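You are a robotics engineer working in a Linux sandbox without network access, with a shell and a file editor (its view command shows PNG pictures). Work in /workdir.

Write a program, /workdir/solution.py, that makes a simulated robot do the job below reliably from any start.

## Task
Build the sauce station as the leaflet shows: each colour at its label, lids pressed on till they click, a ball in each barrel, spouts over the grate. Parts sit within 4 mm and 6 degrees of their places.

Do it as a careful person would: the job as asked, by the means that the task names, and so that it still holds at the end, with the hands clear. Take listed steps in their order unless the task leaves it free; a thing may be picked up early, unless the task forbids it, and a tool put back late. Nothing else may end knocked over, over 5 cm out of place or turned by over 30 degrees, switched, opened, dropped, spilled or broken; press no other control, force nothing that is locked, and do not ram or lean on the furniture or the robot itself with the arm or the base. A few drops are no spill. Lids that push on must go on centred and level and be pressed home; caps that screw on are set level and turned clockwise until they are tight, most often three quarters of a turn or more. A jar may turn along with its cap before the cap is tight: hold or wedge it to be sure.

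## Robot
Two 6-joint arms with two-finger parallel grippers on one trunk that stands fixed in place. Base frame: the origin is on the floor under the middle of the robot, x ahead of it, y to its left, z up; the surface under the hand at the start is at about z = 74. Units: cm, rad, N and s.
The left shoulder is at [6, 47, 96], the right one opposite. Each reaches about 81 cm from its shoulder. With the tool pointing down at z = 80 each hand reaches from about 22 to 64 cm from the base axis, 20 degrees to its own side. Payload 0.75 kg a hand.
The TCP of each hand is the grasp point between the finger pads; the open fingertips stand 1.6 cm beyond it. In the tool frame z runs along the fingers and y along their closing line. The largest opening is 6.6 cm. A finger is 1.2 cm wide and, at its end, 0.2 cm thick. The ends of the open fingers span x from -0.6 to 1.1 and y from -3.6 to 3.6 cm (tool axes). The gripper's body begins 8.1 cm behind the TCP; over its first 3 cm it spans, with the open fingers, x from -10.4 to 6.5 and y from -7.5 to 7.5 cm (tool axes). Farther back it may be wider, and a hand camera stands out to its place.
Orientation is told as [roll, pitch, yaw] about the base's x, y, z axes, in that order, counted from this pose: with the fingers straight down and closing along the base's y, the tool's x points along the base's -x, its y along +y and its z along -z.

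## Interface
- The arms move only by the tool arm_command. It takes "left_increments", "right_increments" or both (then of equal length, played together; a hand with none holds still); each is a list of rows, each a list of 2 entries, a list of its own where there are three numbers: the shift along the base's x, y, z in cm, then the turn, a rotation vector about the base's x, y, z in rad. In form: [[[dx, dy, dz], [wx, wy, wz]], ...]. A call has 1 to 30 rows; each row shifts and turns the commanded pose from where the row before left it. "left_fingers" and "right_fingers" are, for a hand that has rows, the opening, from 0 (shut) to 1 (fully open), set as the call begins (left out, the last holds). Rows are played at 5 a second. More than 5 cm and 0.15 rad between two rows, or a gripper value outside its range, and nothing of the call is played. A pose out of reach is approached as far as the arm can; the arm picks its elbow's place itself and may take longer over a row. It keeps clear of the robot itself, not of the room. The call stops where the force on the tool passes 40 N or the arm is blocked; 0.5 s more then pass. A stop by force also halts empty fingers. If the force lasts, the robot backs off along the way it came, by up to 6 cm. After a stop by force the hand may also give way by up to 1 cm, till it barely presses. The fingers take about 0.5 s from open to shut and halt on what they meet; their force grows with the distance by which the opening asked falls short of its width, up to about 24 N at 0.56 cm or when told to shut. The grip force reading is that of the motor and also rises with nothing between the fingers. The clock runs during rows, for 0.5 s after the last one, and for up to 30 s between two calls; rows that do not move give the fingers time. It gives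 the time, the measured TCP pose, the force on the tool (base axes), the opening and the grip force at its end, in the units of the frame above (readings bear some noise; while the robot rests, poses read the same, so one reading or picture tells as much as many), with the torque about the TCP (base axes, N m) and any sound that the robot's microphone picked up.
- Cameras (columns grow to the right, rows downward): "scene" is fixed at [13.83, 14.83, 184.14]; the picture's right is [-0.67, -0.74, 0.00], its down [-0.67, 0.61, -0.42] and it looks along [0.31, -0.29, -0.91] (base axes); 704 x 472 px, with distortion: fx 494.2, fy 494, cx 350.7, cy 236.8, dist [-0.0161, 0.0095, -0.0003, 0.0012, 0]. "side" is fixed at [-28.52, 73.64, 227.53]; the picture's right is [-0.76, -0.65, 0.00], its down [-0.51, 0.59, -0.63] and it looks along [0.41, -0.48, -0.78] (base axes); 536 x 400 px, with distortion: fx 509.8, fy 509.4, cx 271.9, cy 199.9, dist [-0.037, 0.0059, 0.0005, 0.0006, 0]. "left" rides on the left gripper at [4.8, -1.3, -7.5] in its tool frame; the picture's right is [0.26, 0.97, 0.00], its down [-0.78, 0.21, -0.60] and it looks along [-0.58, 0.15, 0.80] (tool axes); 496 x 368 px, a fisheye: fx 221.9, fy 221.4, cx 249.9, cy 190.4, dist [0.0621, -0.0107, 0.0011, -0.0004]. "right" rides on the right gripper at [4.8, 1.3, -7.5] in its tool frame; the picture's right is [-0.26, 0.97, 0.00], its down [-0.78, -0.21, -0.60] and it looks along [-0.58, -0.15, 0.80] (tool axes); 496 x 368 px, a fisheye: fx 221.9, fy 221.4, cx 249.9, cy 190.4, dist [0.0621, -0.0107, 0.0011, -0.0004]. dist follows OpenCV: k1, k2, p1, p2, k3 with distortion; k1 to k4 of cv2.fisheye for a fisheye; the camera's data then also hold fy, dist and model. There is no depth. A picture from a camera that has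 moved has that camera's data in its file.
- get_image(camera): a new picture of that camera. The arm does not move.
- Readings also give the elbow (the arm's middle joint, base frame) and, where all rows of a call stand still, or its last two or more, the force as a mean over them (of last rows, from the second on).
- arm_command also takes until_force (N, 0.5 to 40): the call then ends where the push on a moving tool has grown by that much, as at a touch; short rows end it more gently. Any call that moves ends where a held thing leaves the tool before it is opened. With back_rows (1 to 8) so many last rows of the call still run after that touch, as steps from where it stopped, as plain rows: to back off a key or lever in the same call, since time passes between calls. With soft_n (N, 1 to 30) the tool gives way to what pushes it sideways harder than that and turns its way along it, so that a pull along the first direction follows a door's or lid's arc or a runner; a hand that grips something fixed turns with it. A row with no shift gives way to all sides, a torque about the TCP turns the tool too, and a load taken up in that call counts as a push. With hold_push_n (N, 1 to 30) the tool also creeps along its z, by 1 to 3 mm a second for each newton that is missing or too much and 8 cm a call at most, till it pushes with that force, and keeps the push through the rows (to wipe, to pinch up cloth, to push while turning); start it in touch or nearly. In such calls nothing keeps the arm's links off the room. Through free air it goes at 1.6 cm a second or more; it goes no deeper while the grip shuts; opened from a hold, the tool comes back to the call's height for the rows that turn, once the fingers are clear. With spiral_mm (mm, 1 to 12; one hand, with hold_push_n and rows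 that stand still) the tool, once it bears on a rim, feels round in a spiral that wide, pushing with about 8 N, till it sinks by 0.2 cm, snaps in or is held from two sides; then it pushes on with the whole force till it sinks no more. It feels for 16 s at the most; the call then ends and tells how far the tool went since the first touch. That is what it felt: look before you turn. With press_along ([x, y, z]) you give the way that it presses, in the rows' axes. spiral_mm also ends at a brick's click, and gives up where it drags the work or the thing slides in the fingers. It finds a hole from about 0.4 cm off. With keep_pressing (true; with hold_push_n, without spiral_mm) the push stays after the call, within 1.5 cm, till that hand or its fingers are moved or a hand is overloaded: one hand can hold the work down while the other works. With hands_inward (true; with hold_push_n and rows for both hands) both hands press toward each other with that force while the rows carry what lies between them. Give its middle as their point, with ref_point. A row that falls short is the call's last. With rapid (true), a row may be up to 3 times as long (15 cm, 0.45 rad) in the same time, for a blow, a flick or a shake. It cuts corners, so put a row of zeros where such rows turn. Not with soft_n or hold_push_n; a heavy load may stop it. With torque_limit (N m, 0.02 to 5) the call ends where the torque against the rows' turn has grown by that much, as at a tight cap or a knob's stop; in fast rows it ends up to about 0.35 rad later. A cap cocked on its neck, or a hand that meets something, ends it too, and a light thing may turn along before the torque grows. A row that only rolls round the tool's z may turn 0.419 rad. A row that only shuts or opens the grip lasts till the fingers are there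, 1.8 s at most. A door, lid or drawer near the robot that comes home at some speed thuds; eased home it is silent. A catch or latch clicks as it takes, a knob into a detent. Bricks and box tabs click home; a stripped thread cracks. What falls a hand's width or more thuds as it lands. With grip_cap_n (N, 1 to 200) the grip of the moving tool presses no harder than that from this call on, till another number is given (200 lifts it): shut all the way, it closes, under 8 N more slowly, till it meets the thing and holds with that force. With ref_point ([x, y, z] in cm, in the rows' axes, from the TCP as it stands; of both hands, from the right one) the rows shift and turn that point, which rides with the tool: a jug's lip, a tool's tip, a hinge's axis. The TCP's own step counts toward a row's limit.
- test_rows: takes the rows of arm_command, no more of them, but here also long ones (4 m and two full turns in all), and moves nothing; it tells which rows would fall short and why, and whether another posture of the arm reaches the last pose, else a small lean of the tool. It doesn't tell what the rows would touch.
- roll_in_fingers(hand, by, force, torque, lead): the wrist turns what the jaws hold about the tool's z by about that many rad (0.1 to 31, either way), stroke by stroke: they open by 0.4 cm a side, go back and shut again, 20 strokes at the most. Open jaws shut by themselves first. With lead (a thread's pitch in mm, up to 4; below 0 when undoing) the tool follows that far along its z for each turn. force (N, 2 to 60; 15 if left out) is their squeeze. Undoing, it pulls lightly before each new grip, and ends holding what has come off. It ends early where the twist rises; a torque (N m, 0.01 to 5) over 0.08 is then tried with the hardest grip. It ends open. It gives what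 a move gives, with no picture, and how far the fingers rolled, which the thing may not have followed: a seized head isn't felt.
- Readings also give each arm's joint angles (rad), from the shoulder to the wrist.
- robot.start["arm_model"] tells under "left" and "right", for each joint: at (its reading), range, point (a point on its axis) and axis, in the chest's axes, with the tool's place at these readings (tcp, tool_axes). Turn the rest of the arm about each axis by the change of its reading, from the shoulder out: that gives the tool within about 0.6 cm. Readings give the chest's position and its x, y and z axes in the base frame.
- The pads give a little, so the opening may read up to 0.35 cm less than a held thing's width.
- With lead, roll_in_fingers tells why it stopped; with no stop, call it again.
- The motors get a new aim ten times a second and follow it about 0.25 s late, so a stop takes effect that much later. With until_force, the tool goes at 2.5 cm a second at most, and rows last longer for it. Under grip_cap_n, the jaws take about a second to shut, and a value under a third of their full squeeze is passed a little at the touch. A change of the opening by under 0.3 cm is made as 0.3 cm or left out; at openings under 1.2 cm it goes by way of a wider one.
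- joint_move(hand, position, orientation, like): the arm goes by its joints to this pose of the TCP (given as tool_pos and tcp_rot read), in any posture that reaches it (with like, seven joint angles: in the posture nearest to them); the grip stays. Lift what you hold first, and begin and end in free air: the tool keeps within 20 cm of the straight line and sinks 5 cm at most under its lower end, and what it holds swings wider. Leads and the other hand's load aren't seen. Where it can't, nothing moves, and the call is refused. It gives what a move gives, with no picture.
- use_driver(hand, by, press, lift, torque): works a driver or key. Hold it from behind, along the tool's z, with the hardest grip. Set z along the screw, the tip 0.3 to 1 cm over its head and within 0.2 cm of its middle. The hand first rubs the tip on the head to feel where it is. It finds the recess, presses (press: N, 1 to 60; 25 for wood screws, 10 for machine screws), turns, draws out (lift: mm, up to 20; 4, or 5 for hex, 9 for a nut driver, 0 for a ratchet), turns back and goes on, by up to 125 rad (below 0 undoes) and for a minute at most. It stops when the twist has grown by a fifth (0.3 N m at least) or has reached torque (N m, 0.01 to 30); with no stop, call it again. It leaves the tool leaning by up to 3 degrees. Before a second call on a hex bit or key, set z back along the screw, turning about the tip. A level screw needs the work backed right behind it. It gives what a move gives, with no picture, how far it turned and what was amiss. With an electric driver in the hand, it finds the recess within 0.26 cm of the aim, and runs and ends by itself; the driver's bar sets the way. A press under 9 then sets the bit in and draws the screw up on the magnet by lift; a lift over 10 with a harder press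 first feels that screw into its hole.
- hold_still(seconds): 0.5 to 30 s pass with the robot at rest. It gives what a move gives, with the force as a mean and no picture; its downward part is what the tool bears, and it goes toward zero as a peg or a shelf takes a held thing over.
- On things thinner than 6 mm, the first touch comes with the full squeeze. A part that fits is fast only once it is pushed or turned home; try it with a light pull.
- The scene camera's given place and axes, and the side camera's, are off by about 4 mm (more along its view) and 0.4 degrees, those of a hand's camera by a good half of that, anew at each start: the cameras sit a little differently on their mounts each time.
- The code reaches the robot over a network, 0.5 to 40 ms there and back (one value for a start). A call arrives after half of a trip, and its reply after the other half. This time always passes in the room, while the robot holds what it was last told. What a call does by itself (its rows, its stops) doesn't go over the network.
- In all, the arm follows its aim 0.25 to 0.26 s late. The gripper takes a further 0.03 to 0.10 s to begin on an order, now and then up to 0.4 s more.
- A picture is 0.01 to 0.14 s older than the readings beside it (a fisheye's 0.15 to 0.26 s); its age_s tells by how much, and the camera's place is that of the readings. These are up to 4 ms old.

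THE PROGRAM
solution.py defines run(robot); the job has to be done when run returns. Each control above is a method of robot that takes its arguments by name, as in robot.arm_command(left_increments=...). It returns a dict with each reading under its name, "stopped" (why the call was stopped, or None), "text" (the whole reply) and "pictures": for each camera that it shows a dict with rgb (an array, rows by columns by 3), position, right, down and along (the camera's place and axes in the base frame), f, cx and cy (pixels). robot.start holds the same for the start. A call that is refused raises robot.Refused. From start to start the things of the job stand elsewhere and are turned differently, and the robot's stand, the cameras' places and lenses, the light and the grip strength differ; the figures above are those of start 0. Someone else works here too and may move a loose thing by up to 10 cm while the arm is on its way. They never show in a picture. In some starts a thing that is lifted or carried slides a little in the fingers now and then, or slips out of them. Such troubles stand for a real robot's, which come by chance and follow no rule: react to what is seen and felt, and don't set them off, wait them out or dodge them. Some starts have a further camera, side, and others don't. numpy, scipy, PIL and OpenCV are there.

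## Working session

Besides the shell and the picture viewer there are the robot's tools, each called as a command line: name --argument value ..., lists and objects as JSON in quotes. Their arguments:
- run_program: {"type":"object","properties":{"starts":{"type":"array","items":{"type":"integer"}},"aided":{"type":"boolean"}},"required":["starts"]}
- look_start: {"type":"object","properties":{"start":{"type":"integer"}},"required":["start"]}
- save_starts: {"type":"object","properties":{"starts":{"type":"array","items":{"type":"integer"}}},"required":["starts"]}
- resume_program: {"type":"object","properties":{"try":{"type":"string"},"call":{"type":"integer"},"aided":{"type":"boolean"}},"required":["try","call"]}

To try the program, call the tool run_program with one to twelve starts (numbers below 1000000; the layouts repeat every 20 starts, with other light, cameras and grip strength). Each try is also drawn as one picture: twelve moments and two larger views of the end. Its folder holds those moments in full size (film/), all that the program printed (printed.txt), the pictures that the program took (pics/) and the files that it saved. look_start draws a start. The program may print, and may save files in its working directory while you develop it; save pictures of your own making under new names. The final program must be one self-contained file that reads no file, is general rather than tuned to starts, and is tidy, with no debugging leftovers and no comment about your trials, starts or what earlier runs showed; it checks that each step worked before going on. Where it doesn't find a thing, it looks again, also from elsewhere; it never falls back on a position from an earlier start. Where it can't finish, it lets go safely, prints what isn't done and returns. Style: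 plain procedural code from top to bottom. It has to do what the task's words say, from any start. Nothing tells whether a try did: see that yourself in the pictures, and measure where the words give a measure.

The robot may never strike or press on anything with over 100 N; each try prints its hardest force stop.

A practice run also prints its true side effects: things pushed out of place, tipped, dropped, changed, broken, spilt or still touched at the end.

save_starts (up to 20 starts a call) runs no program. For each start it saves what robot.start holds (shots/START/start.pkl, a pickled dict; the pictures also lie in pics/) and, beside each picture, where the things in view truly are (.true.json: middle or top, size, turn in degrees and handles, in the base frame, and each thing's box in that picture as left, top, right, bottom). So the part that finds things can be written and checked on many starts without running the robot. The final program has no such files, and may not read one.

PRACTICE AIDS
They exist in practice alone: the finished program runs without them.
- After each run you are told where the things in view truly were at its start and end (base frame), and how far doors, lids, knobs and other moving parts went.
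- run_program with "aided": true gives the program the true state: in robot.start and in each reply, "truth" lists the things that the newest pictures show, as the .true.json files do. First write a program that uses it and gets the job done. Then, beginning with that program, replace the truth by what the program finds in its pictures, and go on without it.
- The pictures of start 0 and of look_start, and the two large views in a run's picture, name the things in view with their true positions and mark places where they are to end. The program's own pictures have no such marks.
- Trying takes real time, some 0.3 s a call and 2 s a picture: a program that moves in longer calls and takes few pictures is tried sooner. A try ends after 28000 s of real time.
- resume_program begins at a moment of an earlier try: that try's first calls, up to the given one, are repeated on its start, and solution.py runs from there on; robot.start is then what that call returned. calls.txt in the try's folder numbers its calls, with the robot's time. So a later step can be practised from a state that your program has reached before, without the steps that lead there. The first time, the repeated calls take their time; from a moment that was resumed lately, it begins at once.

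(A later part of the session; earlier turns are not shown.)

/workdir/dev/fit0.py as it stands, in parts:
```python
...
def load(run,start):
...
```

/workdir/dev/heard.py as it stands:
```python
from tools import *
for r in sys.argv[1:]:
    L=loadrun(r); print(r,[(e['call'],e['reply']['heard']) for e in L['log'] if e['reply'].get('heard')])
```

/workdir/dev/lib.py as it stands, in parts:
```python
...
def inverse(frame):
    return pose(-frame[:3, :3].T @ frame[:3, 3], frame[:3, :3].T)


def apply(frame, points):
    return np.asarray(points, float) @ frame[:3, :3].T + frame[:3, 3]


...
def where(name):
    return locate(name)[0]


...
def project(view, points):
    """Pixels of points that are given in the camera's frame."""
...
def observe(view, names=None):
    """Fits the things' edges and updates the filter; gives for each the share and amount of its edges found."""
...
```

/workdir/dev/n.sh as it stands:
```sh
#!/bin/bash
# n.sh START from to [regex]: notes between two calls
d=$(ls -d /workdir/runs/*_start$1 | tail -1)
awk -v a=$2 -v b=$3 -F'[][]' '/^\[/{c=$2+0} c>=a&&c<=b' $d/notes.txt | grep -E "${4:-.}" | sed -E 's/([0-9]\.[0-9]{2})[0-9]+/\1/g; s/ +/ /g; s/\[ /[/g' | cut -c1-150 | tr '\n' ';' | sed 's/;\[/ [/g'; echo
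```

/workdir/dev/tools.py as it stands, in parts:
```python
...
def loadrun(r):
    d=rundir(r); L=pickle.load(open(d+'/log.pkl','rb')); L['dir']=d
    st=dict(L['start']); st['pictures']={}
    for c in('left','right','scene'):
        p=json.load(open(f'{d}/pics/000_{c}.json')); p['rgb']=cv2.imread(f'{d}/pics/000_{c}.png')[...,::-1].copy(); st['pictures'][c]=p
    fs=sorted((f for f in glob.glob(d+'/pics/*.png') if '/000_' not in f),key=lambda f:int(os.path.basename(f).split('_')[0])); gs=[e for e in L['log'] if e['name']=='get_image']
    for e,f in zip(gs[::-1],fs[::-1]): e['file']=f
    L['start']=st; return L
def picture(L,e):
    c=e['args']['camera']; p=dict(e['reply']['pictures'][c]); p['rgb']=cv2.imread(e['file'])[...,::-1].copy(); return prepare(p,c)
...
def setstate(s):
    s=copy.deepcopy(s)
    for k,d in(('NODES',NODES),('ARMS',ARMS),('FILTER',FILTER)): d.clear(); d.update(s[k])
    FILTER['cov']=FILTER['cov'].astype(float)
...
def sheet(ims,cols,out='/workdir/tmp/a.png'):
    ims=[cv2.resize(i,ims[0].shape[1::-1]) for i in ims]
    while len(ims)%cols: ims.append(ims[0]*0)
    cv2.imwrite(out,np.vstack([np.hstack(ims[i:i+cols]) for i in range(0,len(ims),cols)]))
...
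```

View /workdir/tmp/a.png

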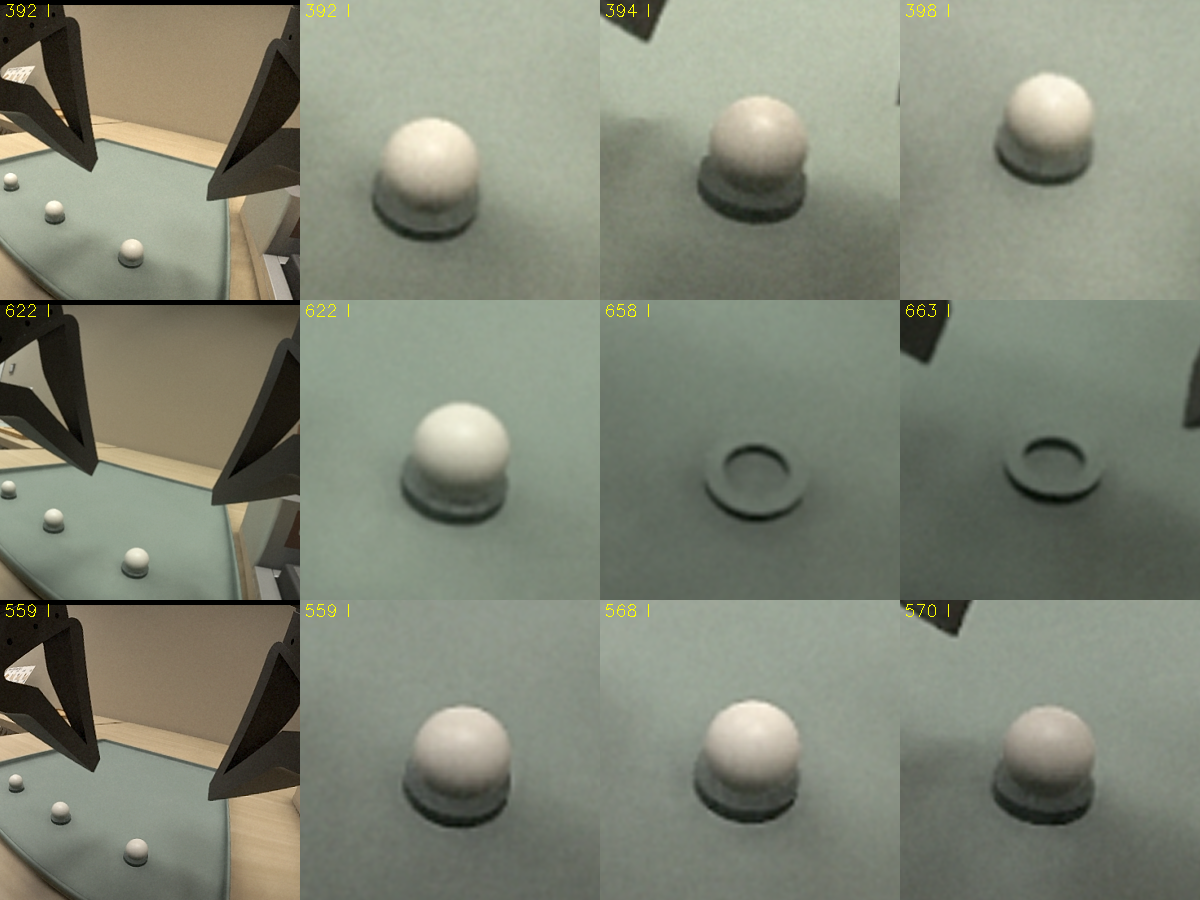

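```bash
cd /workdir && cat dev/moves.py dev/calls.py; for s in 81 82 83 89 95 99; do echo == $s; ./py dev/moves.py $s 2>&1 | grep -i ball | head -14; done
```

```text
from tools import *
# moves.py START...: jumps of true things between pictures (aided runs), except while near a hand
for r in sys.argv[1:]:
    L=loadrun(r); last={}; print('==',r)
    for e in L['log']:
        if e['name']!='get_image': rd=e['reply']; continue
        for t in e['reply'].get('truth',[]):
            n=t['name']; c=np.array(t['centre']); old=last.setdefault(n,[])
            if not any(k in n for k in('brown','red','yellow','station')):
                if old and min(np.linalg.norm(c-o[0]) for o in old)<.8: continue
                if len(old)>=3 and c[2]<81 and min(np.linalg.norm(c-np.array(rd[h+'_tool_pos'])) for h in HANDS)>3 and np.linalg.norm(c[:2]-last['sauce station'][-1][0][:2])>11: print(e['call'],n,c,t.get('tilt'))
                old.append((c,e['call'])); continue
            if old and np.linalg.norm(c-old[-1][0])>.8 and c[2]<79.9 and 'station' not in n or old and 'station' in n and np.linalg.norm(c-old[-1][0])>.4: print(old[-1][1],'->',e['call'],n,old[-1][0],c,t.get('tilt'),t.get('yaw'))
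            old.append((c,e['call']))
from tools import *
L=loadrun(sys.argv[1]); a,b=int(sys.argv[2]),int(sys.argv[3])
for e in L['log']:
    if a<=e['call']<=b:
        r=e['reply']
        if e['name']=='get_image':
            if len(sys.argv)>4: print(e['call'],'pic',[(t['centre'],t['tilt']) for t in r.get('truth',[]) if sys.argv[4] in t['name']])
            continue
        h='left' if 'left_increments' in e['args'] or e['args'].get('hand')=='left' else 'right'
        rows=np.array(e['args'].get(h+'_increments',[[[0,0,0],[0,0,0]]]))
        print(e['call'],e['name'][:5],h[0],len(rows),'sum',rows.sum(0)[0],'t',r['time'],'pos',r[h+'_tool_pos'],'q',np.delete(r[h+'_joint angles'],2),'F',np.round(r[h+'_force']).astype(int),'w',r[h+'_gripper_width'],r[h+'_finger_force'],(r['stopped'] or '')[:60],r['text'].split('heard')[1][:30] if 'heard' in r['text'] else '')
== 81
503 valve ball [38.  29.9 75.2] 127
== 82
629 valve ball [59.6 33.6 75.2] 105
629 valve ball [62.  33.7 75.2] 56
== 83
== 89
668 valve ball [28.1  5.4 75.2] 36
== 95
== 99
575 valve ball [39.9 33.2 80.7] 13
575 valve ball [39.7 19.2 80.7] 11
580 valve ball [52.8  8.3 75.2] 26
580 valve ball [48.2  5.5 75.2] 131
```

```bash
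cd /workdir && ./py dev/calls.py 82 620 630 ball | cut -c1-250; ./py dev/calls.py 99 570 581 ball | cut -c1-250;  ./py dev/calls.py 89 662 668 ball | cut -c1-250; dev/n.sh 82 620 632; dev/n.sh 99 570 581
```

```text
620 pic [([39.8, 28.9, 75.2], 3), ([39.7, 21.9, 75.2], 4), ([39.6, 14.9, 75.2], 4)]
621 arm_c l 26 sum [  4.13  19.2  -13.38] t 1055.5 pos [38.56, 15.55, 81.14] q [ 1.09  0.55  1.95 -1.25  0.85  2.24] F [-1  0  3] w 6.59 0.1  
622 pic [([39.8, 28.9, 75.2], 3), ([39.7, 21.9, 75.2], 4), ([39.6, 14.9, 75.2], 4)]
623 arm_c l 5 sum [ 0.21 -0.6  -2.75] t 1057.2 pos [38.75, 15.36, 78.19] q [ 1.09  0.64  1.93 -1.32  0.84  2.34] F [-3  5  3] w 3.91 0.0  
624 pic [([39.8, 28.9, 75.2], 3), ([39.7, 21.9, 75.2], 4), ([39.6, 14.9, 75.2], 4)]
625 arm_c l 5 sum [ 0.08  0.16 -2.26] t 1059.1 pos [38.71, 15.44, 75.95] q [ 1.09  0.7   1.92 -1.37  0.83  2.41] F [-4  5  5] w 3.09 0.0  
626 arm_c l 3 sum [ 0.06 -0.18  1.32] t 1060.2 pos [38.69, 15.48, 75.94] q [ 1.09  0.7   1.92 -1.36  0.83  2.4 ] F [ 1 -4 -5] w 3.09 0.0  
627 arm_c l 6 sum [0 0 0] t 1062.1 pos [38.75, 15.45, 76.0] q [ 1.09  0.7   1.92 -1.36  0.83  2.41] F [ 3 -6 -1] w 1.55 32.4  
628 arm_c l 9 sum [-0.14  0.08  5.95] t 1064.5 pos [38.67, 15.26, 81.98] q [ 1.09  0.53  1.94 -1.24  0.85  2.22] F [ 3 -7 -5] w 1.34 33.1  
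629 pic [([59.6, 33.6, 75.2], 105), ([62.0, 33.7, 75.2], 56), ([39.7, 14.7, 81.1], 5)]
630 arm_c r 30 sum [ 0.64 -8.5  -2.2 ] t 1071.6 pos [45.27, -22.46, 92.78] q [ 0.31  0.26  1.84  0.83  0.89 -1.59] F [ 8  3 -1] w 6.59 0.1  
570 pic [([39.8, 33.2, 75.2], 0), ([39.8, 26.2, 75.2], 0), ([39.8, 19.2, 75.2], 0)]
571 arm_c l 3 sum [-0.48  0.56 -0.29] t 958.8 pos [37.52, 26.3, 77.79] q [ 0.87  0.44  2.22 -1.22  0.61  2.28] F [2 0 2] w 3.91 0.0  
572 arm_c l 5 sum [ 0.44 -0.2  -1.96] t 960.3 pos [37.52, 26.56, 75.58] q [ 0.87  0.51  2.21 -1.3   0.6   2.4 ] F [-3  3  5] w 3.1 0.1  
573 arm_c l 6 sum [0 0 0] t 962.6 pos [37.56, 26.51, 75.54] q [ 0.87  0.51  2.21 -1.3   0.6   2.39] F [-5  4  5] w 1.54 24.8  
574 arm_c l 9 sum [ 0.35 -0.73  7.14] t 964.9 pos [37.53, 26.23, 81.24] q [ 0.87  0.33  2.22 -1.08  0.65  2.1 ] F [ 0  0 -8] w 1.54 24.5  
575 pic [([39.9, 33.2, 80.7], 13), ([39.8, 26.2, 80.7], 13), ([39.7, 19.2, 80.7], 11)]
576 arm_c r 24 sum [ 14.08 -12.67  -1.05] t 971.2 pos [53.39, -14.54, 94.31] q [ 0.44  0.5   1.4   0.65  0.85 -1.14] F [12  6  0] w 6.58 0.0  
577 pic [([40.0, 33.1, 80.9], 13), ([39.9, 26.1, 80.9], 13), ([39.8, 19.1, 80.9], 12)]
578 arm_c l 30 sum [ 16.76 -25.37  11.44] t 978.3 pos [54.73, 0.28, 93.26] q [ 0.79  0.81  0.85 -0.09  0.85  0.25] F [-10  11  -1] w 1.36 25.0  
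579 arm_c l 18 sum [ 1.25 -3.48 -0.19] t 982.4 pos [56.01, -3.31, 91.71] q [ 0.77  0.93  0.72  0.11  0.75 -0.12] F [ 9 -9  2] w 1.36 25.2  
580 pic [([52.8, 8.3, 75.2], 26), ([56.3, -3.8, 89.1], 26), ([48.2, 5.5, 75.2], 131)]
581 pic [([52.8, 8.3, 75.2], 26), ([56.3, -3.8, 89.1], 26), ([48.2, 5.5, 75.2], 131)]
662 pic [([33.3, 23.5, 75.2], 0), ([32.7, 16.5, 75.2], 0), ([32.2, 9.5, 75.2], 0)]
663 arm_c l 4 sum [ 0.57 -0.62 -2.45] t 1105.6 pos [32.51, 17.17, 78.47] q [ 0.54  0.47  2.15  1.24  0.68 -2.24] F [-6  3  4] w 3.9 0.0  
664 pic [([33.3, 23.5, 75.2], 0), ([32.7, 16.5, 75.2], 0), ([32.2, 9.5, 75.2], 0)]
665 arm_c l 5 sum [ 0.08  0.06 -2.22] t 1107.4 pos [32.51, 17.15, 76.27] q [ 0.55  0.54  2.15  1.33  0.66 -2.35] F [-7  4  6] w 3.13 0.4  
666 arm_c l 6 sum [0 0 0] t 1109.3 pos [32.59, 17.08, 76.26] q [ 0.54  0.54  2.14  1.33  0.66 -2.36] F [-4  3  5] w 1.65 21.1  
667 arm_c l 9 sum [ 0.45 -0.21  7.32] t 1111.7 pos [32.73, 17.26, 82.09] q [ 0.54  0.36  2.15  1.13  0.7  -2.11] F [-2  0 -6] w 1.36 21.3  
668 pic [([28.1, 5.4, 75.2], 36), ([32.9, 16.6, 80.9], 6), ([32.2, 9.5, 75.2], 32)]
[620] placed barrel 0 [0.47, 0.77] [-0.06 0.08 0.13] 0.51 9.99 [620] plan ball 2 6.59 50. [622] before ball 2 0.39 [624] before ball 2 0.48 [625] down [-0. -0.12 0.08] [626] at grip [-0. -0.07 -0.07] [627] grip ball 1.55 [629] lifted ball 2 0.65 1.34 [629] place ball 2 2 2.;
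[570] missing ball 1 0.18 [570] search ball 1 left camera [0.35 0.31 0.31 0.14] [39.65 27.12 74. ] [570] before ball 0 0.38 [572] down [0.01 -0.07 0.01] [572] at grip [0. -0.07 -0.02] [573] grip ball 1.54 [575] astray left {'jar tray': 0.13} 0.14 [575] lifted ball 0 0.49 1.54 [575] place ball 0 2 3.16 [581] astray right {'ball 0': 0.12} 0.29 [581] align [-0.38 0.42 -0.57] [-1.14 -1.26 0.33] [0.11, 0.42] [None, 0.77];
```

```bash
cd /workdir && ./py dev/see.py 82 3 400 624 629 632 @99 570 575 577
```

```text
(no output)
```

View /workdir/tmp/a.png

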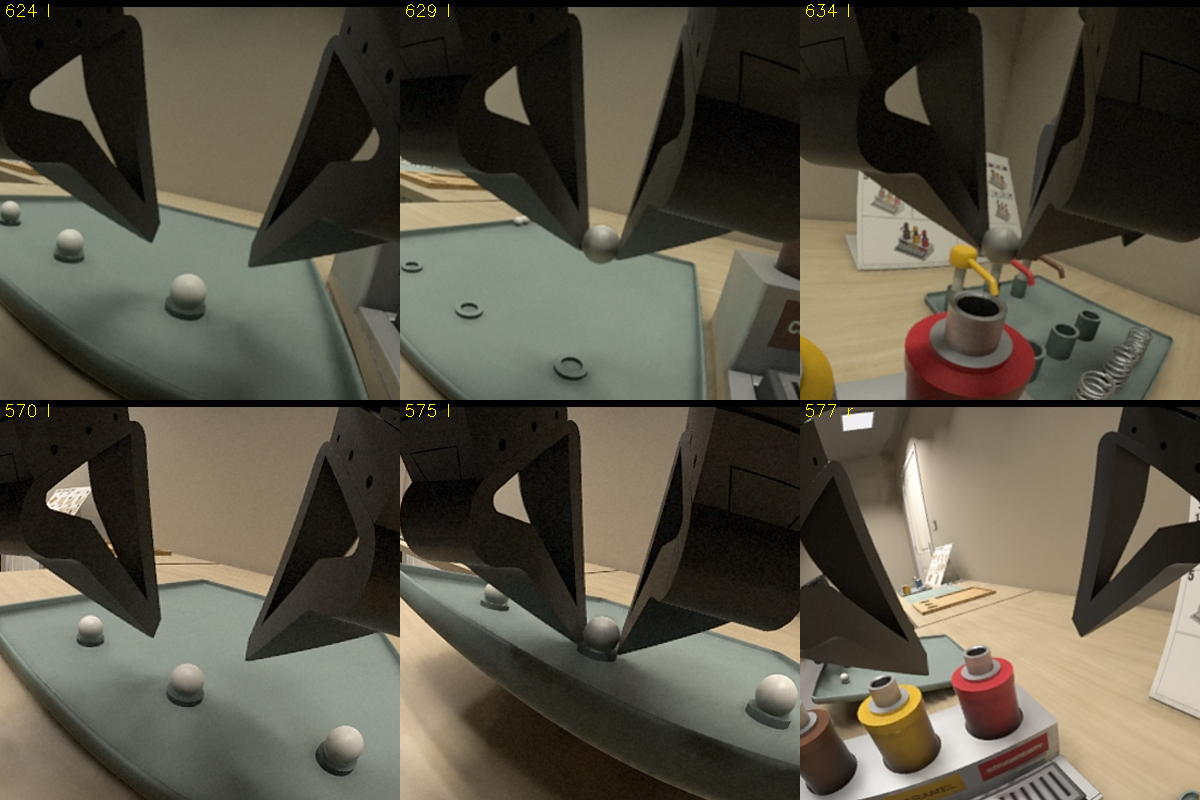

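```bash
cd /workdir
cat > tmp/b1.py <<'E'
import sys; sys.path.insert(0,'dev')
from tools import *
ims=[]; ims2=[]
for r,calls in (('81',(392,394,503)),('82',(622,629,634)),('99',(559,570,580)),('89',(662,668)),('83',(524,))):
    L=loadrun(r)
    for c in calls:
        e=[e for e in L['log'] if e['name']=='get_image' and e['call']>=c][0]; setstate(e['state']); v=picture(L,e); observe(v)
        T=[np.array(t['centre']) for t in e['reply']['truth'] if 'ball' in t['name']]
        loc=[apply(inverse(where(v['camera'])),t) for t in T]; loc=min(loc,key=lambda l:np.linalg.norm(l)*(1 if l[2]>0.5*np.linalg.norm(l) else 9))
        if (r,c)==('82',629): loc=apply(inverse(where(v['camera'])),T[0])
        if (r,c)==('99',580): loc=apply(inverse(where(v['camera'])),T[0])
        if (r,c)==('89',668): loc=apply(inverse(where(v['camera'])),T[0])
        p=project(v,loc); h=v['f']*3/np.linalg.norm(loc); s=100/h; M=np.array([[s,0,100-s*p[0]],[0,s,100-s*p[1]]])
        rgb=v['rgb'].astype(np.float32); 
        g=cv2.GaussianBlur(rgb,(0,0),0.9)+4; lg=np.log(g); ch=lg-lg.mean(2,keepdims=True); ch-=np.median(ch.reshape(-1,3),0)*0.5
        ims.append(cv2.warpAffine(v['rgb'][...,::-1],M,(200,200),flags=cv2.INTER_CUBIC)[::-1,::-1].copy())
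        ims2.append(cv2.warpAffine(np.clip(128+700*ch,0,255).astype(np.uint8)[...,::-1],M,(200,200),flags=cv2.INTER_CUBIC)[::-1,::-1].copy())
        cv2.putText(ims[-1],f'{r} {c}',(4,16),0,.5,(0,255,255),1)
sheet(ims[:6]+ims2[:6]+ims[6:]+ims2[6:],6)
E
./py tmp/b1.py; for s in 81 82 83 89 99; do ./py dev/heard.py $s 2>&1 | tail -12 | tr '\n' ';' | cut -c1-600; echo; done
```

```text
81 [(216, 'snap'), (254, 'snap'), (290, 'snap'), (436, 'thud'), (485, 'thud')];

82 [(425, 'snap'), (470, 'snap'), (499, 'snap'), (653, 'thud')];

83 [(336, 'snap'), (385, 'snap'), (427, 'snap'), (542, 'thud'), (566, 'thud'), (596, 'thud')];

89 [(457, 'snap'), (505, 'snap'), (553, 'snap'), (697, 'thud')];

99 [(353, 'snap'), (389, 'snap'), (449, 'snap'), (593, 'thud')];
```

View /workdir/tmp/a.png

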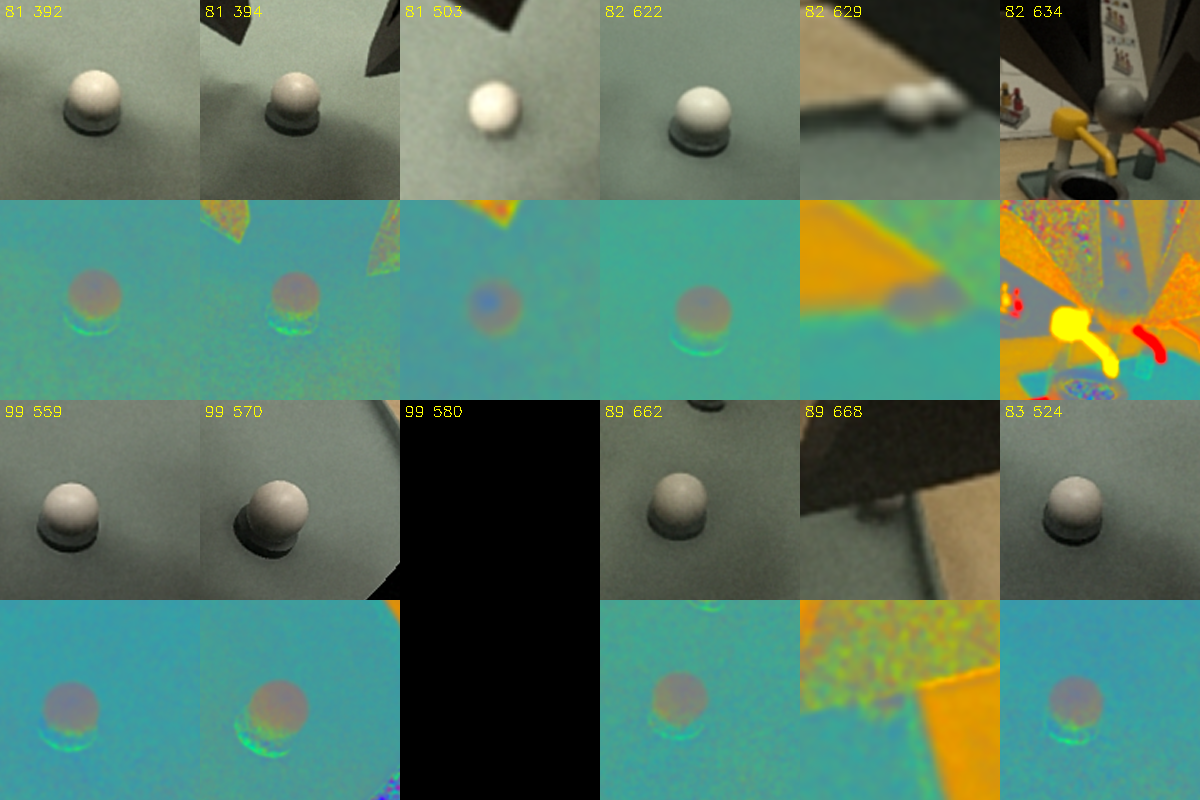

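```bash
cd /workdir && for s in 95 83 89; do echo "== $s"; dev/n.sh $s 0 330 "dragged|slid|\] station|STOPPED|MISHAP" | cut -c1-2600; done; for s in 81 82 99; do dev/n.sh $s 0 400 "slid"; done
```

```text
== 95
[20] station 0.75 (50.4-3.4j) 161.26 [32] dragged right 2 (-4-2.9j) 10. [-3.22 -2.6 1.58] (47.1-4.8j) 168.75 [34] station 0.76 (47.8-4.4j) 167.8 [50] dragged right 2 (3.1-9.5j) 10. [3.78 -10.26 0.81] (50-10.7j) -165.36 [52] station 0.77 (48.8-11.2j) -164.42 [63] dragged right 0 (-8.2+11.3j) 25. [-0.22 1.28 0.74] (48.6-10.4j) -160.91 [65] station 0.77 (48.5-10.7j) -162.11 [76] dragged right 0 (-8.2+11.3j) 25. [-0.15 0.97 0.57] (48.4-10.1j) -159.51 [78] station 0.77 (48.4-10.3j) -160.58 [89] dragged right 0 (-8.2+11.3j) 25. [-0.38 1.14 0.63] (48-9.6j) -157.43 [91] station 0.75 (48.2-9.9j) -158.85 [100] STOPPED stopped in row 5 (right hand): the arm was blocked (hand on something outside); the commanded pose is now the measured one [104] dragged right 0 (-5.9+8.1j) 25. [-0.57 1.54 0.77] (47.7-9j) -154.54 [106] station 0.77 (47.8-9.2j) -155.78 [115] STOPPED stopped in row 5 (right hand): the arm was blocked (hand on something outside); the commanded pose is now the measured one [119] dragged right 0 (-5.9+8.1j) 25. [-0.49 1.25 0.47] (47.4-8.5j) -152.24 [121] station 0.76 (47.6-8.6j) -153.12 [130] STOPPED stopped in row 5 (right hand): the arm was blocked (hand on something outside); the commanded pose is now the measured one [134] dragged right 0 (-5.9+8.1j) 30. [-0.17 0.91 0.51] (47.4-8j) -150.66 [136] station 0.76 (47.5-8.3j) -151.84 [145] STOPPED stopped in row 5 (right hand): the arm was blocked (hand on something outside); the commanded pose is now the measured one [149] dragged right 0 (-4.1+5.7j) 25. [-0.49 1.34 0.34] (47.1-7.4j) -148. [151] station 0.76 (47.3-7.6j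) -148.98 [160] STOPPED stopped in row 5 (right hand): the arm was blocked (hand on something outside); the commanded pose is now the measured one [164] dragged right 0 (-4.1+5.7j) 30. [-0.38 1.29 0.5 ] (47-6.8j) -145.44 [166] station 0.75 (47.1-6.9j) -146.57 [178] dragged right 0 (-5.7+4.1j) 30. [-2.01 1.61 1.23] (45.4-6.2j) -140.35 [180] station 0.75 (46.1-6.2j) -141.75 [192] dragged right 0 (-5.7+4.1j) 30. [-1.82 1.43 1.04] (44.6-5.6j) -136.02 [194] station 0.74 (45.1-5.6j) -137.23 [204] STOPPED stopped in row 5 (right hand): the arm was blocked (hand on something outside); the commanded pose is now the measured one [208] dragged right 0 (-4+2.9j) 25. [-1.89 1.58 0.71] (43.6-4.8j) -130.99 [210] station 0.69 (44-4.8j) -132.05 [226] dragged right 2 (10+0j) 10. [10.05 -0.26 0.26] (50.4-4.4j) -108.81 [228] station 0.8 (50.4-5.4j) -107.85 [241] dragged right 1 (-5+0j) 20. [-4.01 -0.24 1.3 ] (46.4-5.5j) -108.53 [243] station 0.79 (47.1-5.3j) -109. [256] dragged left 0 (-9.5+3.1j) 25. [-2.38 1. 
== 83
[19] station 0.75 (53.2-3.5j) 84.23 [37] dragged right 0 (-13.3+4.3j) 10. [-12.46 4.29 1.19] (44.5-2.7j) 51.7 [39] station 0.87 (45-3.9j) 50.17 [55] dragged left 2 (6.7-2.2j) 35. [6.45 -2.47 -0.02] (49.1-5.2j) 33.72 [57] station 0.59 (48.9-6.1j) 33.24 [77] dragged right 0 (-4.3+13.3j) 15. [-4.15 13.41 0.79] (44.3+1.8j) -1.98 [79] station 0.75 (43.5+1.1j) -5.1 [89] STOPPED stopped in row 5 (left hand): the force on the tool passed its limit at 40 N (the readings are from after the stop); the commanded pose i [93] dragged left 1 (1.5-4.8j) 20. [1.28 -2.36 0.17] (44.8-1.3j) -5.85 [95] station 0.72 (44.8-1.5j) -5.29 [109] dragged right 1 (0.9-2.9j) 20. [0.11 -1.61 1. ] (45-3.1j) -5.55 [111] station 0.74 (45.1-2.7j) -5.9 [111] slid 0.76 [164] MISHAP jar 1 the jar is not where it was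;
== 89
[19] station 0.75 (42.1-13.8j) 166.76 [30] STOPPED stopped in row 4 (right hand): the force on the tool passed its limit at 40 N (the readings are from after the stop); the commanded pose  [34] dragged right 0 (5.9+8.1j) 20. [4.54 5.92 0.59] (45.6-10.3j) -176.1 [36] station 0.73 (45.9-10.1j) -177.81 [52] dragged right 2 (3.1-9.5j) 10. [3.27 -8.81 0.61] (47.1-15.9j) -154.21 [54] station 0.44 (46.2-15.9j) -152.51 [67] dragged right 0 (-8.1+5.9j) 10. [-3.78 3.24 1.28] (42.8-14.5j) -141.02 [69] station 0.74 (43.3-14.5j) -141.18 [76] STOPPED stopped in row 5 (right hand): the force on the tool passed its limit at 40 N (the readings are from after the stop); the commanded pose  [80] dragged right 2 (5+0j) 10. [0.55 0.22 0.15] (43.8-14.3j) -140.57 [82] station 0.7 (43.9-14.4j) -139.97 [89] STOPPED stopped in row 5 (right hand): the force on the tool passed its limit at 40 N (the readings are from after the stop); the commanded pose  [93] dragged right 2 (5+0j) 10. [0.55 0.03 -0.2 ] (44.3-14.3j) -138.98 [95] station 0.66 (44.7-14.2j) -138.29 [107] dragged right 2 (3+0j) 10. [2.86 0.07 0.09] (46.8-13.8j) -132.31 [109] station 0.84 (46.8-14.2j) -131.76 [121] dragged right 0 (-1.6+1.2j) 15. [-1.05 0.89 0.75] (46-13.7j) -128.31 [123] station 0.83 (46.2-13.8j) -128.95 [135] dragged right 0 (-13.3+4.3j) 15. [-4.36 1.69 1.37] (42.9-13.5j) -117.92 [137] station 0.78 (43.7-13.2j) -119.02 [155] dragged right 2 (14+0j) 10. [14.1 0.16 0.56] (52.4-13.8j) -84.08 [157] station 0.44 (52.1-13.9j) -82.12 [168] dragged right 0 (-10+0j) 25. [-2.59 -0.26 1.32] (50.8-15.7j) -74.86 [170] station 0.51 (51.2-15.6j) -76.03 [182] dragged right 0 (-6.7+2.2j) 15. [-4.03 1.22 1.42] (48.7-14.4j) -66.91 [184] station 0.75 (48.8-14j) -68.87 [196] dragged right 0 (-14+0j) 10. [-4.26 -0.21 1.43] (46.2-14.1j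) -58.71 [198] station 0.76 (46.6-14j) -60.39 [211] dragged right 0 (-10+0j) 10. [-6.4 0.44 1.47] (42.3-13j) -46.78 [213] station 0.69 (42.6-13.1j) -48.42 [226] dragged right 0 (-4.8-1.5j) 10. [-3.64 -1.49 1.3 ] (40.4-14j) -39.35 [228] station 0.66 (40.3-13.7j) -40.12 [246] dragged right 2 (4.3+13.3j) 30. [4.21 13.37 0.47] (44.3-5.8j) -5.27 [248] station 0.77 (45.9-6.3j) -1.61 [248] slid 0.65;
[52] slid 0.62;
[240] slid 4.42;
[169] slid 1.46;
```

```bash
cd /workdir && dev/n.sh 95 52 63 "drag" ; ./py dev/calls.py 95 56 62 | cut -c1-200; dev/n.sh 95 228 241 "drag" ; dev/n.sh 89 157 168 "drag"; ./py dev/calls.py 89 161 167 | cut -c1-200; dev/n.sh 89 69 80 drag; ./py dev/calls.py 89 72 79 | cut -c1-200;  dev/n.sh 89 137 155 drag; python3 -c "
import pickle;s=pickle.load(open('shots/0/start.pkl','rb'));print(s['arm_model']['right'])" | cut -c1-1200
```

```text
[58] drag 1.94 [-0.34 0.28 -0.29] [-4.12 5.03 0. ] [14.6 2.6 -2.5] [59] drag 3.87 [-1.41 1.58 -0.48] [-9.08 10.55 0. ] [-1.9 -19.4 4.7] [60] drag 5.81 [-2.31 2.48 -0.6 ] [-17.15 19.24 0. ] [1.4 -25.8 6.7] [63] dragged right 0 (-8.2+11.3j) 25. [-0.22 1.28 0.74] (48.6-10.4j) -160.91;
56 arm_c r 7 sum [-0.59  0.29 -4.55] t 122.8 pos [57.87, -11.93, 83.14] q [ 0.6   0.85  1.04 -0.04  0.85 -0.04] F [3 2 3] w 0.0 21.6  
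57 arm_c r 7 sum [ 0.26 -0.28 -3.85] t 124.7 pos [57.91, -11.91, 79.45] q [ 0.6   0.91  1.06 -0.04  0.78 -0.04] F [2 2 2] w 0.0 21.9  
58 arm_c r 5 sum [-1.62  3.38  2.9 ] t 126.2 pos [57.12, -10.65, 79.7] q [ 0.63  0.9   1.07 -0.04  0.76 -0.05] F [15  3 -2] w 0.0 21.5  
59 arm_c r 5 sum [-1.67  1.77 -2.32] t 127.7 pos [57.06, -10.33, 79.9] q [ 0.63  0.9   1.07 -0.05  0.76 -0.05] F [ -2 -19   5] w 0.0 21.3  
60 arm_c r 5 sum [-2.62  3.12 -0.  ] t 129.2 pos [56.83, -9.72, 80.03] q [ 0.64  0.91  1.05 -0.04  0.77 -0.06] F [  1 -26   7] w 0.0 21.9  
61 arm_c r 6 sum [ 5.14 -5.54  1.78] t 130.9 pos [56.83, -9.41, 80.1] q [ 0.64  0.91  1.05 -0.03  0.77 -0.06] F [ 7  6 -1] w 0.0 21.7  
62 arm_c r 4 sum [ 0.99 -0.33  2.94] t 132.3 pos [57.56, -10.08, 81.44] q [ 0.63  0.89  1.04 -0.02  0.78 -0.08] F [-1  0 -4] w 0.0 21.9  
[234] drag 1.62 [-0.22 0.11 -0.22] [-5.77 0.39 0. ] [17.3 7.9 -2.1] [235] drag 3.25 [-0.94 0.24 -0.84] [-9.06 1.22 0. ] [25. 10.8 -3.9] [236] drag 4.88 [-1.13 0.4 -1.14] [-13.01 2.62 0. ] [26.5 6.5 0.5] [237] drag 6.5 [-1.04 0.28 -1.28] [-16.64 3.61 0. ] [24.7 1.1 0.1] [238] drag 6.5 [-0.93 0.26 -1.29] [-19.9 4.51 0. ] [20.4 -6.4 9.9] [241] dragged right 1 (-5+0j) 20. [-4.01 -0.24 1.3 ] (46.4-5.5j) -108.53;
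[163] drag 1.64 [-0.21 0.22 -0.43] [-5.75 0.79 0. ] [17. 9.6 -1.8] [164] drag 3.29 [-0.72 0.29 -0.97] [-8.28 1.81 0. ] [23.3 8.3 -0.7] [165] drag 4.93 [-0.83 0.27 -1.32] [-11.2 2.78 0. ] [24.4 7.9 0.7] [168] dragged right 0 (-10+0j) 25. [-2.59 -0.26 1.32] (50.8-15.7j) -74.86;
161 arm_c r 8 sum [-0.24 -1.78 -4.68] t 306.9 pos [54.33, -7.17, 83.48] q [ 0.69  0.85  1.05  0.01  0.85 -0.05] F [-5 -3  1] w 0.0 16.1  
162 arm_c r 7 sum [ 0.58  0.27 -3.19] t 308.8 pos [54.62, -7.05, 79.95] q [ 0.69  0.91  1.05  0.01  0.78 -0.04] F [-9 -8  2] w 0.0 16.0  
163 arm_c r 5 sum [-2.42  0.75  1.55] t 310.4 pos [53.19, -7.34, 80.05] q [ 0.7   0.86  1.15  0.01  0.72 -0.05] F [17 10 -2] w 0.0 15.6  
164 arm_c r 5 sum [-1.86  0.19 -0.11] t 311.9 pos [52.14, -7.44, 80.56] q [ 0.71  0.81  1.23  0.    0.68 -0.04] F [23  8 -1] w 0.0 16.4  
165 arm_c r 5 sum [-2.17  0.4  -0.2 ] t 313.4 pos [50.62, -7.37, 80.97] q [ 0.73  0.76  1.31  0.    0.64 -0.06] F [24  8  1] w 0.0 15.7  
166 arm_c r 6 sum [ 2.2  -1.54  0.66] t 315.2 pos [50.62, -7.34, 80.97] q [ 0.73  0.76  1.31  0.    0.64 -0.06] F [ 4  3 -1] w 0.0 16.3  
167 arm_c r 4 sum [ 0.84 -0.12 -0.02] t 316.5 pos [51.25, -7.34, 81.8] q [ 0.72  0.77  1.27  0.02  0.67 -0.08] F [-10 -10   2] w 0.0 16.4  
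[75] drag 1.62 [0.21 0.17 -0.11] [5.74 0.58 0. ] [-18.5 -7.6 5.6] [80] dragged right 2 (5+0j) 10. [0.55 0.22 0.15] (43.8-14.3j) -140.57;
73 arm_c r 7 sum [-0.05  0.14 -3.83] t 156.4 pos [38.85, -23.03, 83.81] q [ 0.63  0.31  1.95  0.    0.74 -0.04] F [2 2 4] w 0.0 16.6  
74 arm_c r 8 sum [-0.08 -0.03 -4.06] t 158.5 pos [38.66, -23.14, 79.71] q [ 0.63  0.4   1.99  0.    0.62 -0.04] F [2 1 4] w 0.0 16.3  
75 arm_c r 5 sum [2.57 0.07 0.6 ] t 160.1 pos [40.13, -23.17, 79.8] q [ 0.61  0.42  1.94  0.01  0.65 -0.02] F [-18  -8   6] w 0.0 17.0  
76 arm_c r 5 sum [ 1.72 -0.02  0.1 ] t 161.4 pos [40.72, -22.88, 79.83] q [ 0.61  0.45  1.9   0.01  0.68 -0.02] F [ 5  2 -1] w 0.0 0.1 stopped in row 5 (right hand): the force on the tool passed  
77 joint l 1 sum [0 0 0] t 162.2 pos [29.78, 50.11, 105.79] q [-0.13 -0.46  2.02  0.01  1.48 -0.11] F [0 1 1] w 6.6 0.0  
78 joint r 1 sum [0 0 0] t 162.9 pos [40.68, -22.89, 79.81] q [ 0.61  0.45  1.9   0.01  0.68 -0.02] F [1 1 0] w 0.0 0.0  
79 arm_c r 4 sum [-1.09 -0.03  1.49] t 164.2 pos [39.76, -22.74, 80.81] q [ 0.62  0.41  1.92  0.    0.69 -0.01] F [ 7  5 -4] w 0.0 0.0  
[143] drag 1.72 [0.21 0.04 -0.04] [5.72 0.15 0. ] [-21.5 -10.1 7.2] [144] drag 3.44 [0.33 0.04 -0.04] [6.89 0.3 0. ] [-23.7 -8.4 6.3] [145] drag 5.17 [0.24 0.02 -0.1 ] [7.73 0.35 0. ] [-22. -8.1 6.2] [146] drag 6.89 [-0.02 0.11 -0.05] [7.67 0.73 0. ] [-20.1 -7.8 3.9] [147] drag 8.61 [0.11 0.13 -0.11] [8.04 1.18 0. ] [-24.2 -9.8 5.9] [148] drag 10.33 [0.01 0.14 -0.22] [8.06 1.66 0. ] [-23.6 -9.9 5.8] [149] drag 12.06 [0.05 0.12 -0.27] [8.24 2.08 0. ] [-23.1 -9. 7.2] [150] drag 13.78 [-0.04 0.13 -0.38] [8.11 2.55 0. ] [-25.5 -9.6 5.5] [151] drag 15.5 [0.1 -0.14 -0.55] [8.46 2.06 0. ] [-29.8 -11.7 8.1] [152] drag 15.5 [-0.08 -0.19 -0.51] [8.18 1.4 0. ] [-26.1 -10. 9.2] [155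] dragged right 2 (14+0j) 10. [14.1 0.16 0.56] (52.4-13.8j) -84.08;
{'at': [0.16493, 0.07714, 0.0, 1.64113, -0.00105, 1.43449, 0.16249], 'range': [[-3.05433, 3.05433], [-1.81514, 1.22173], [0.0, 0.0], [0.03491, 3.10669], [-3.05433, 3.05433], [-1.8326, 2.19911], [-3.05433, 3.05433]], 'point': [[6.0, -47.0, -4.81], [6.0, -47.0, 0.0], [6.0, -47.0, 0.0], [14.14, -45.65, 29.45], [33.65, -42.4, 26.51], [43.41, -40.78, 25.04], [43.29, -40.81, 14.57]], 'axis': [[0.0, 0.0, 1.0], [-0.1641, 0.9864, 0.0], [0.0, 0.0, 0.0], [-0.1641, 0.9864, 0.0], [0.9757, 0.1623, -0.147], [-0.1643, 0.9864, -0.0011], [-0.011, -0.0029, -0.9999]], 'slides': [False, False, False, False, False, False, False], 'tcp': [43.2, -40.83, 5.07], 'tool_axes': [[-0.9999, -0.0017, 0.0102], [-0.0017, 1.0, -0.0029], [-0.0102, -0.0029, -0.9999]]}
```

```bash
cd /workdir && ./py dev/see.py 89 3 400 69 72 82 @83 79 84 95
```

```text
(no output)
```

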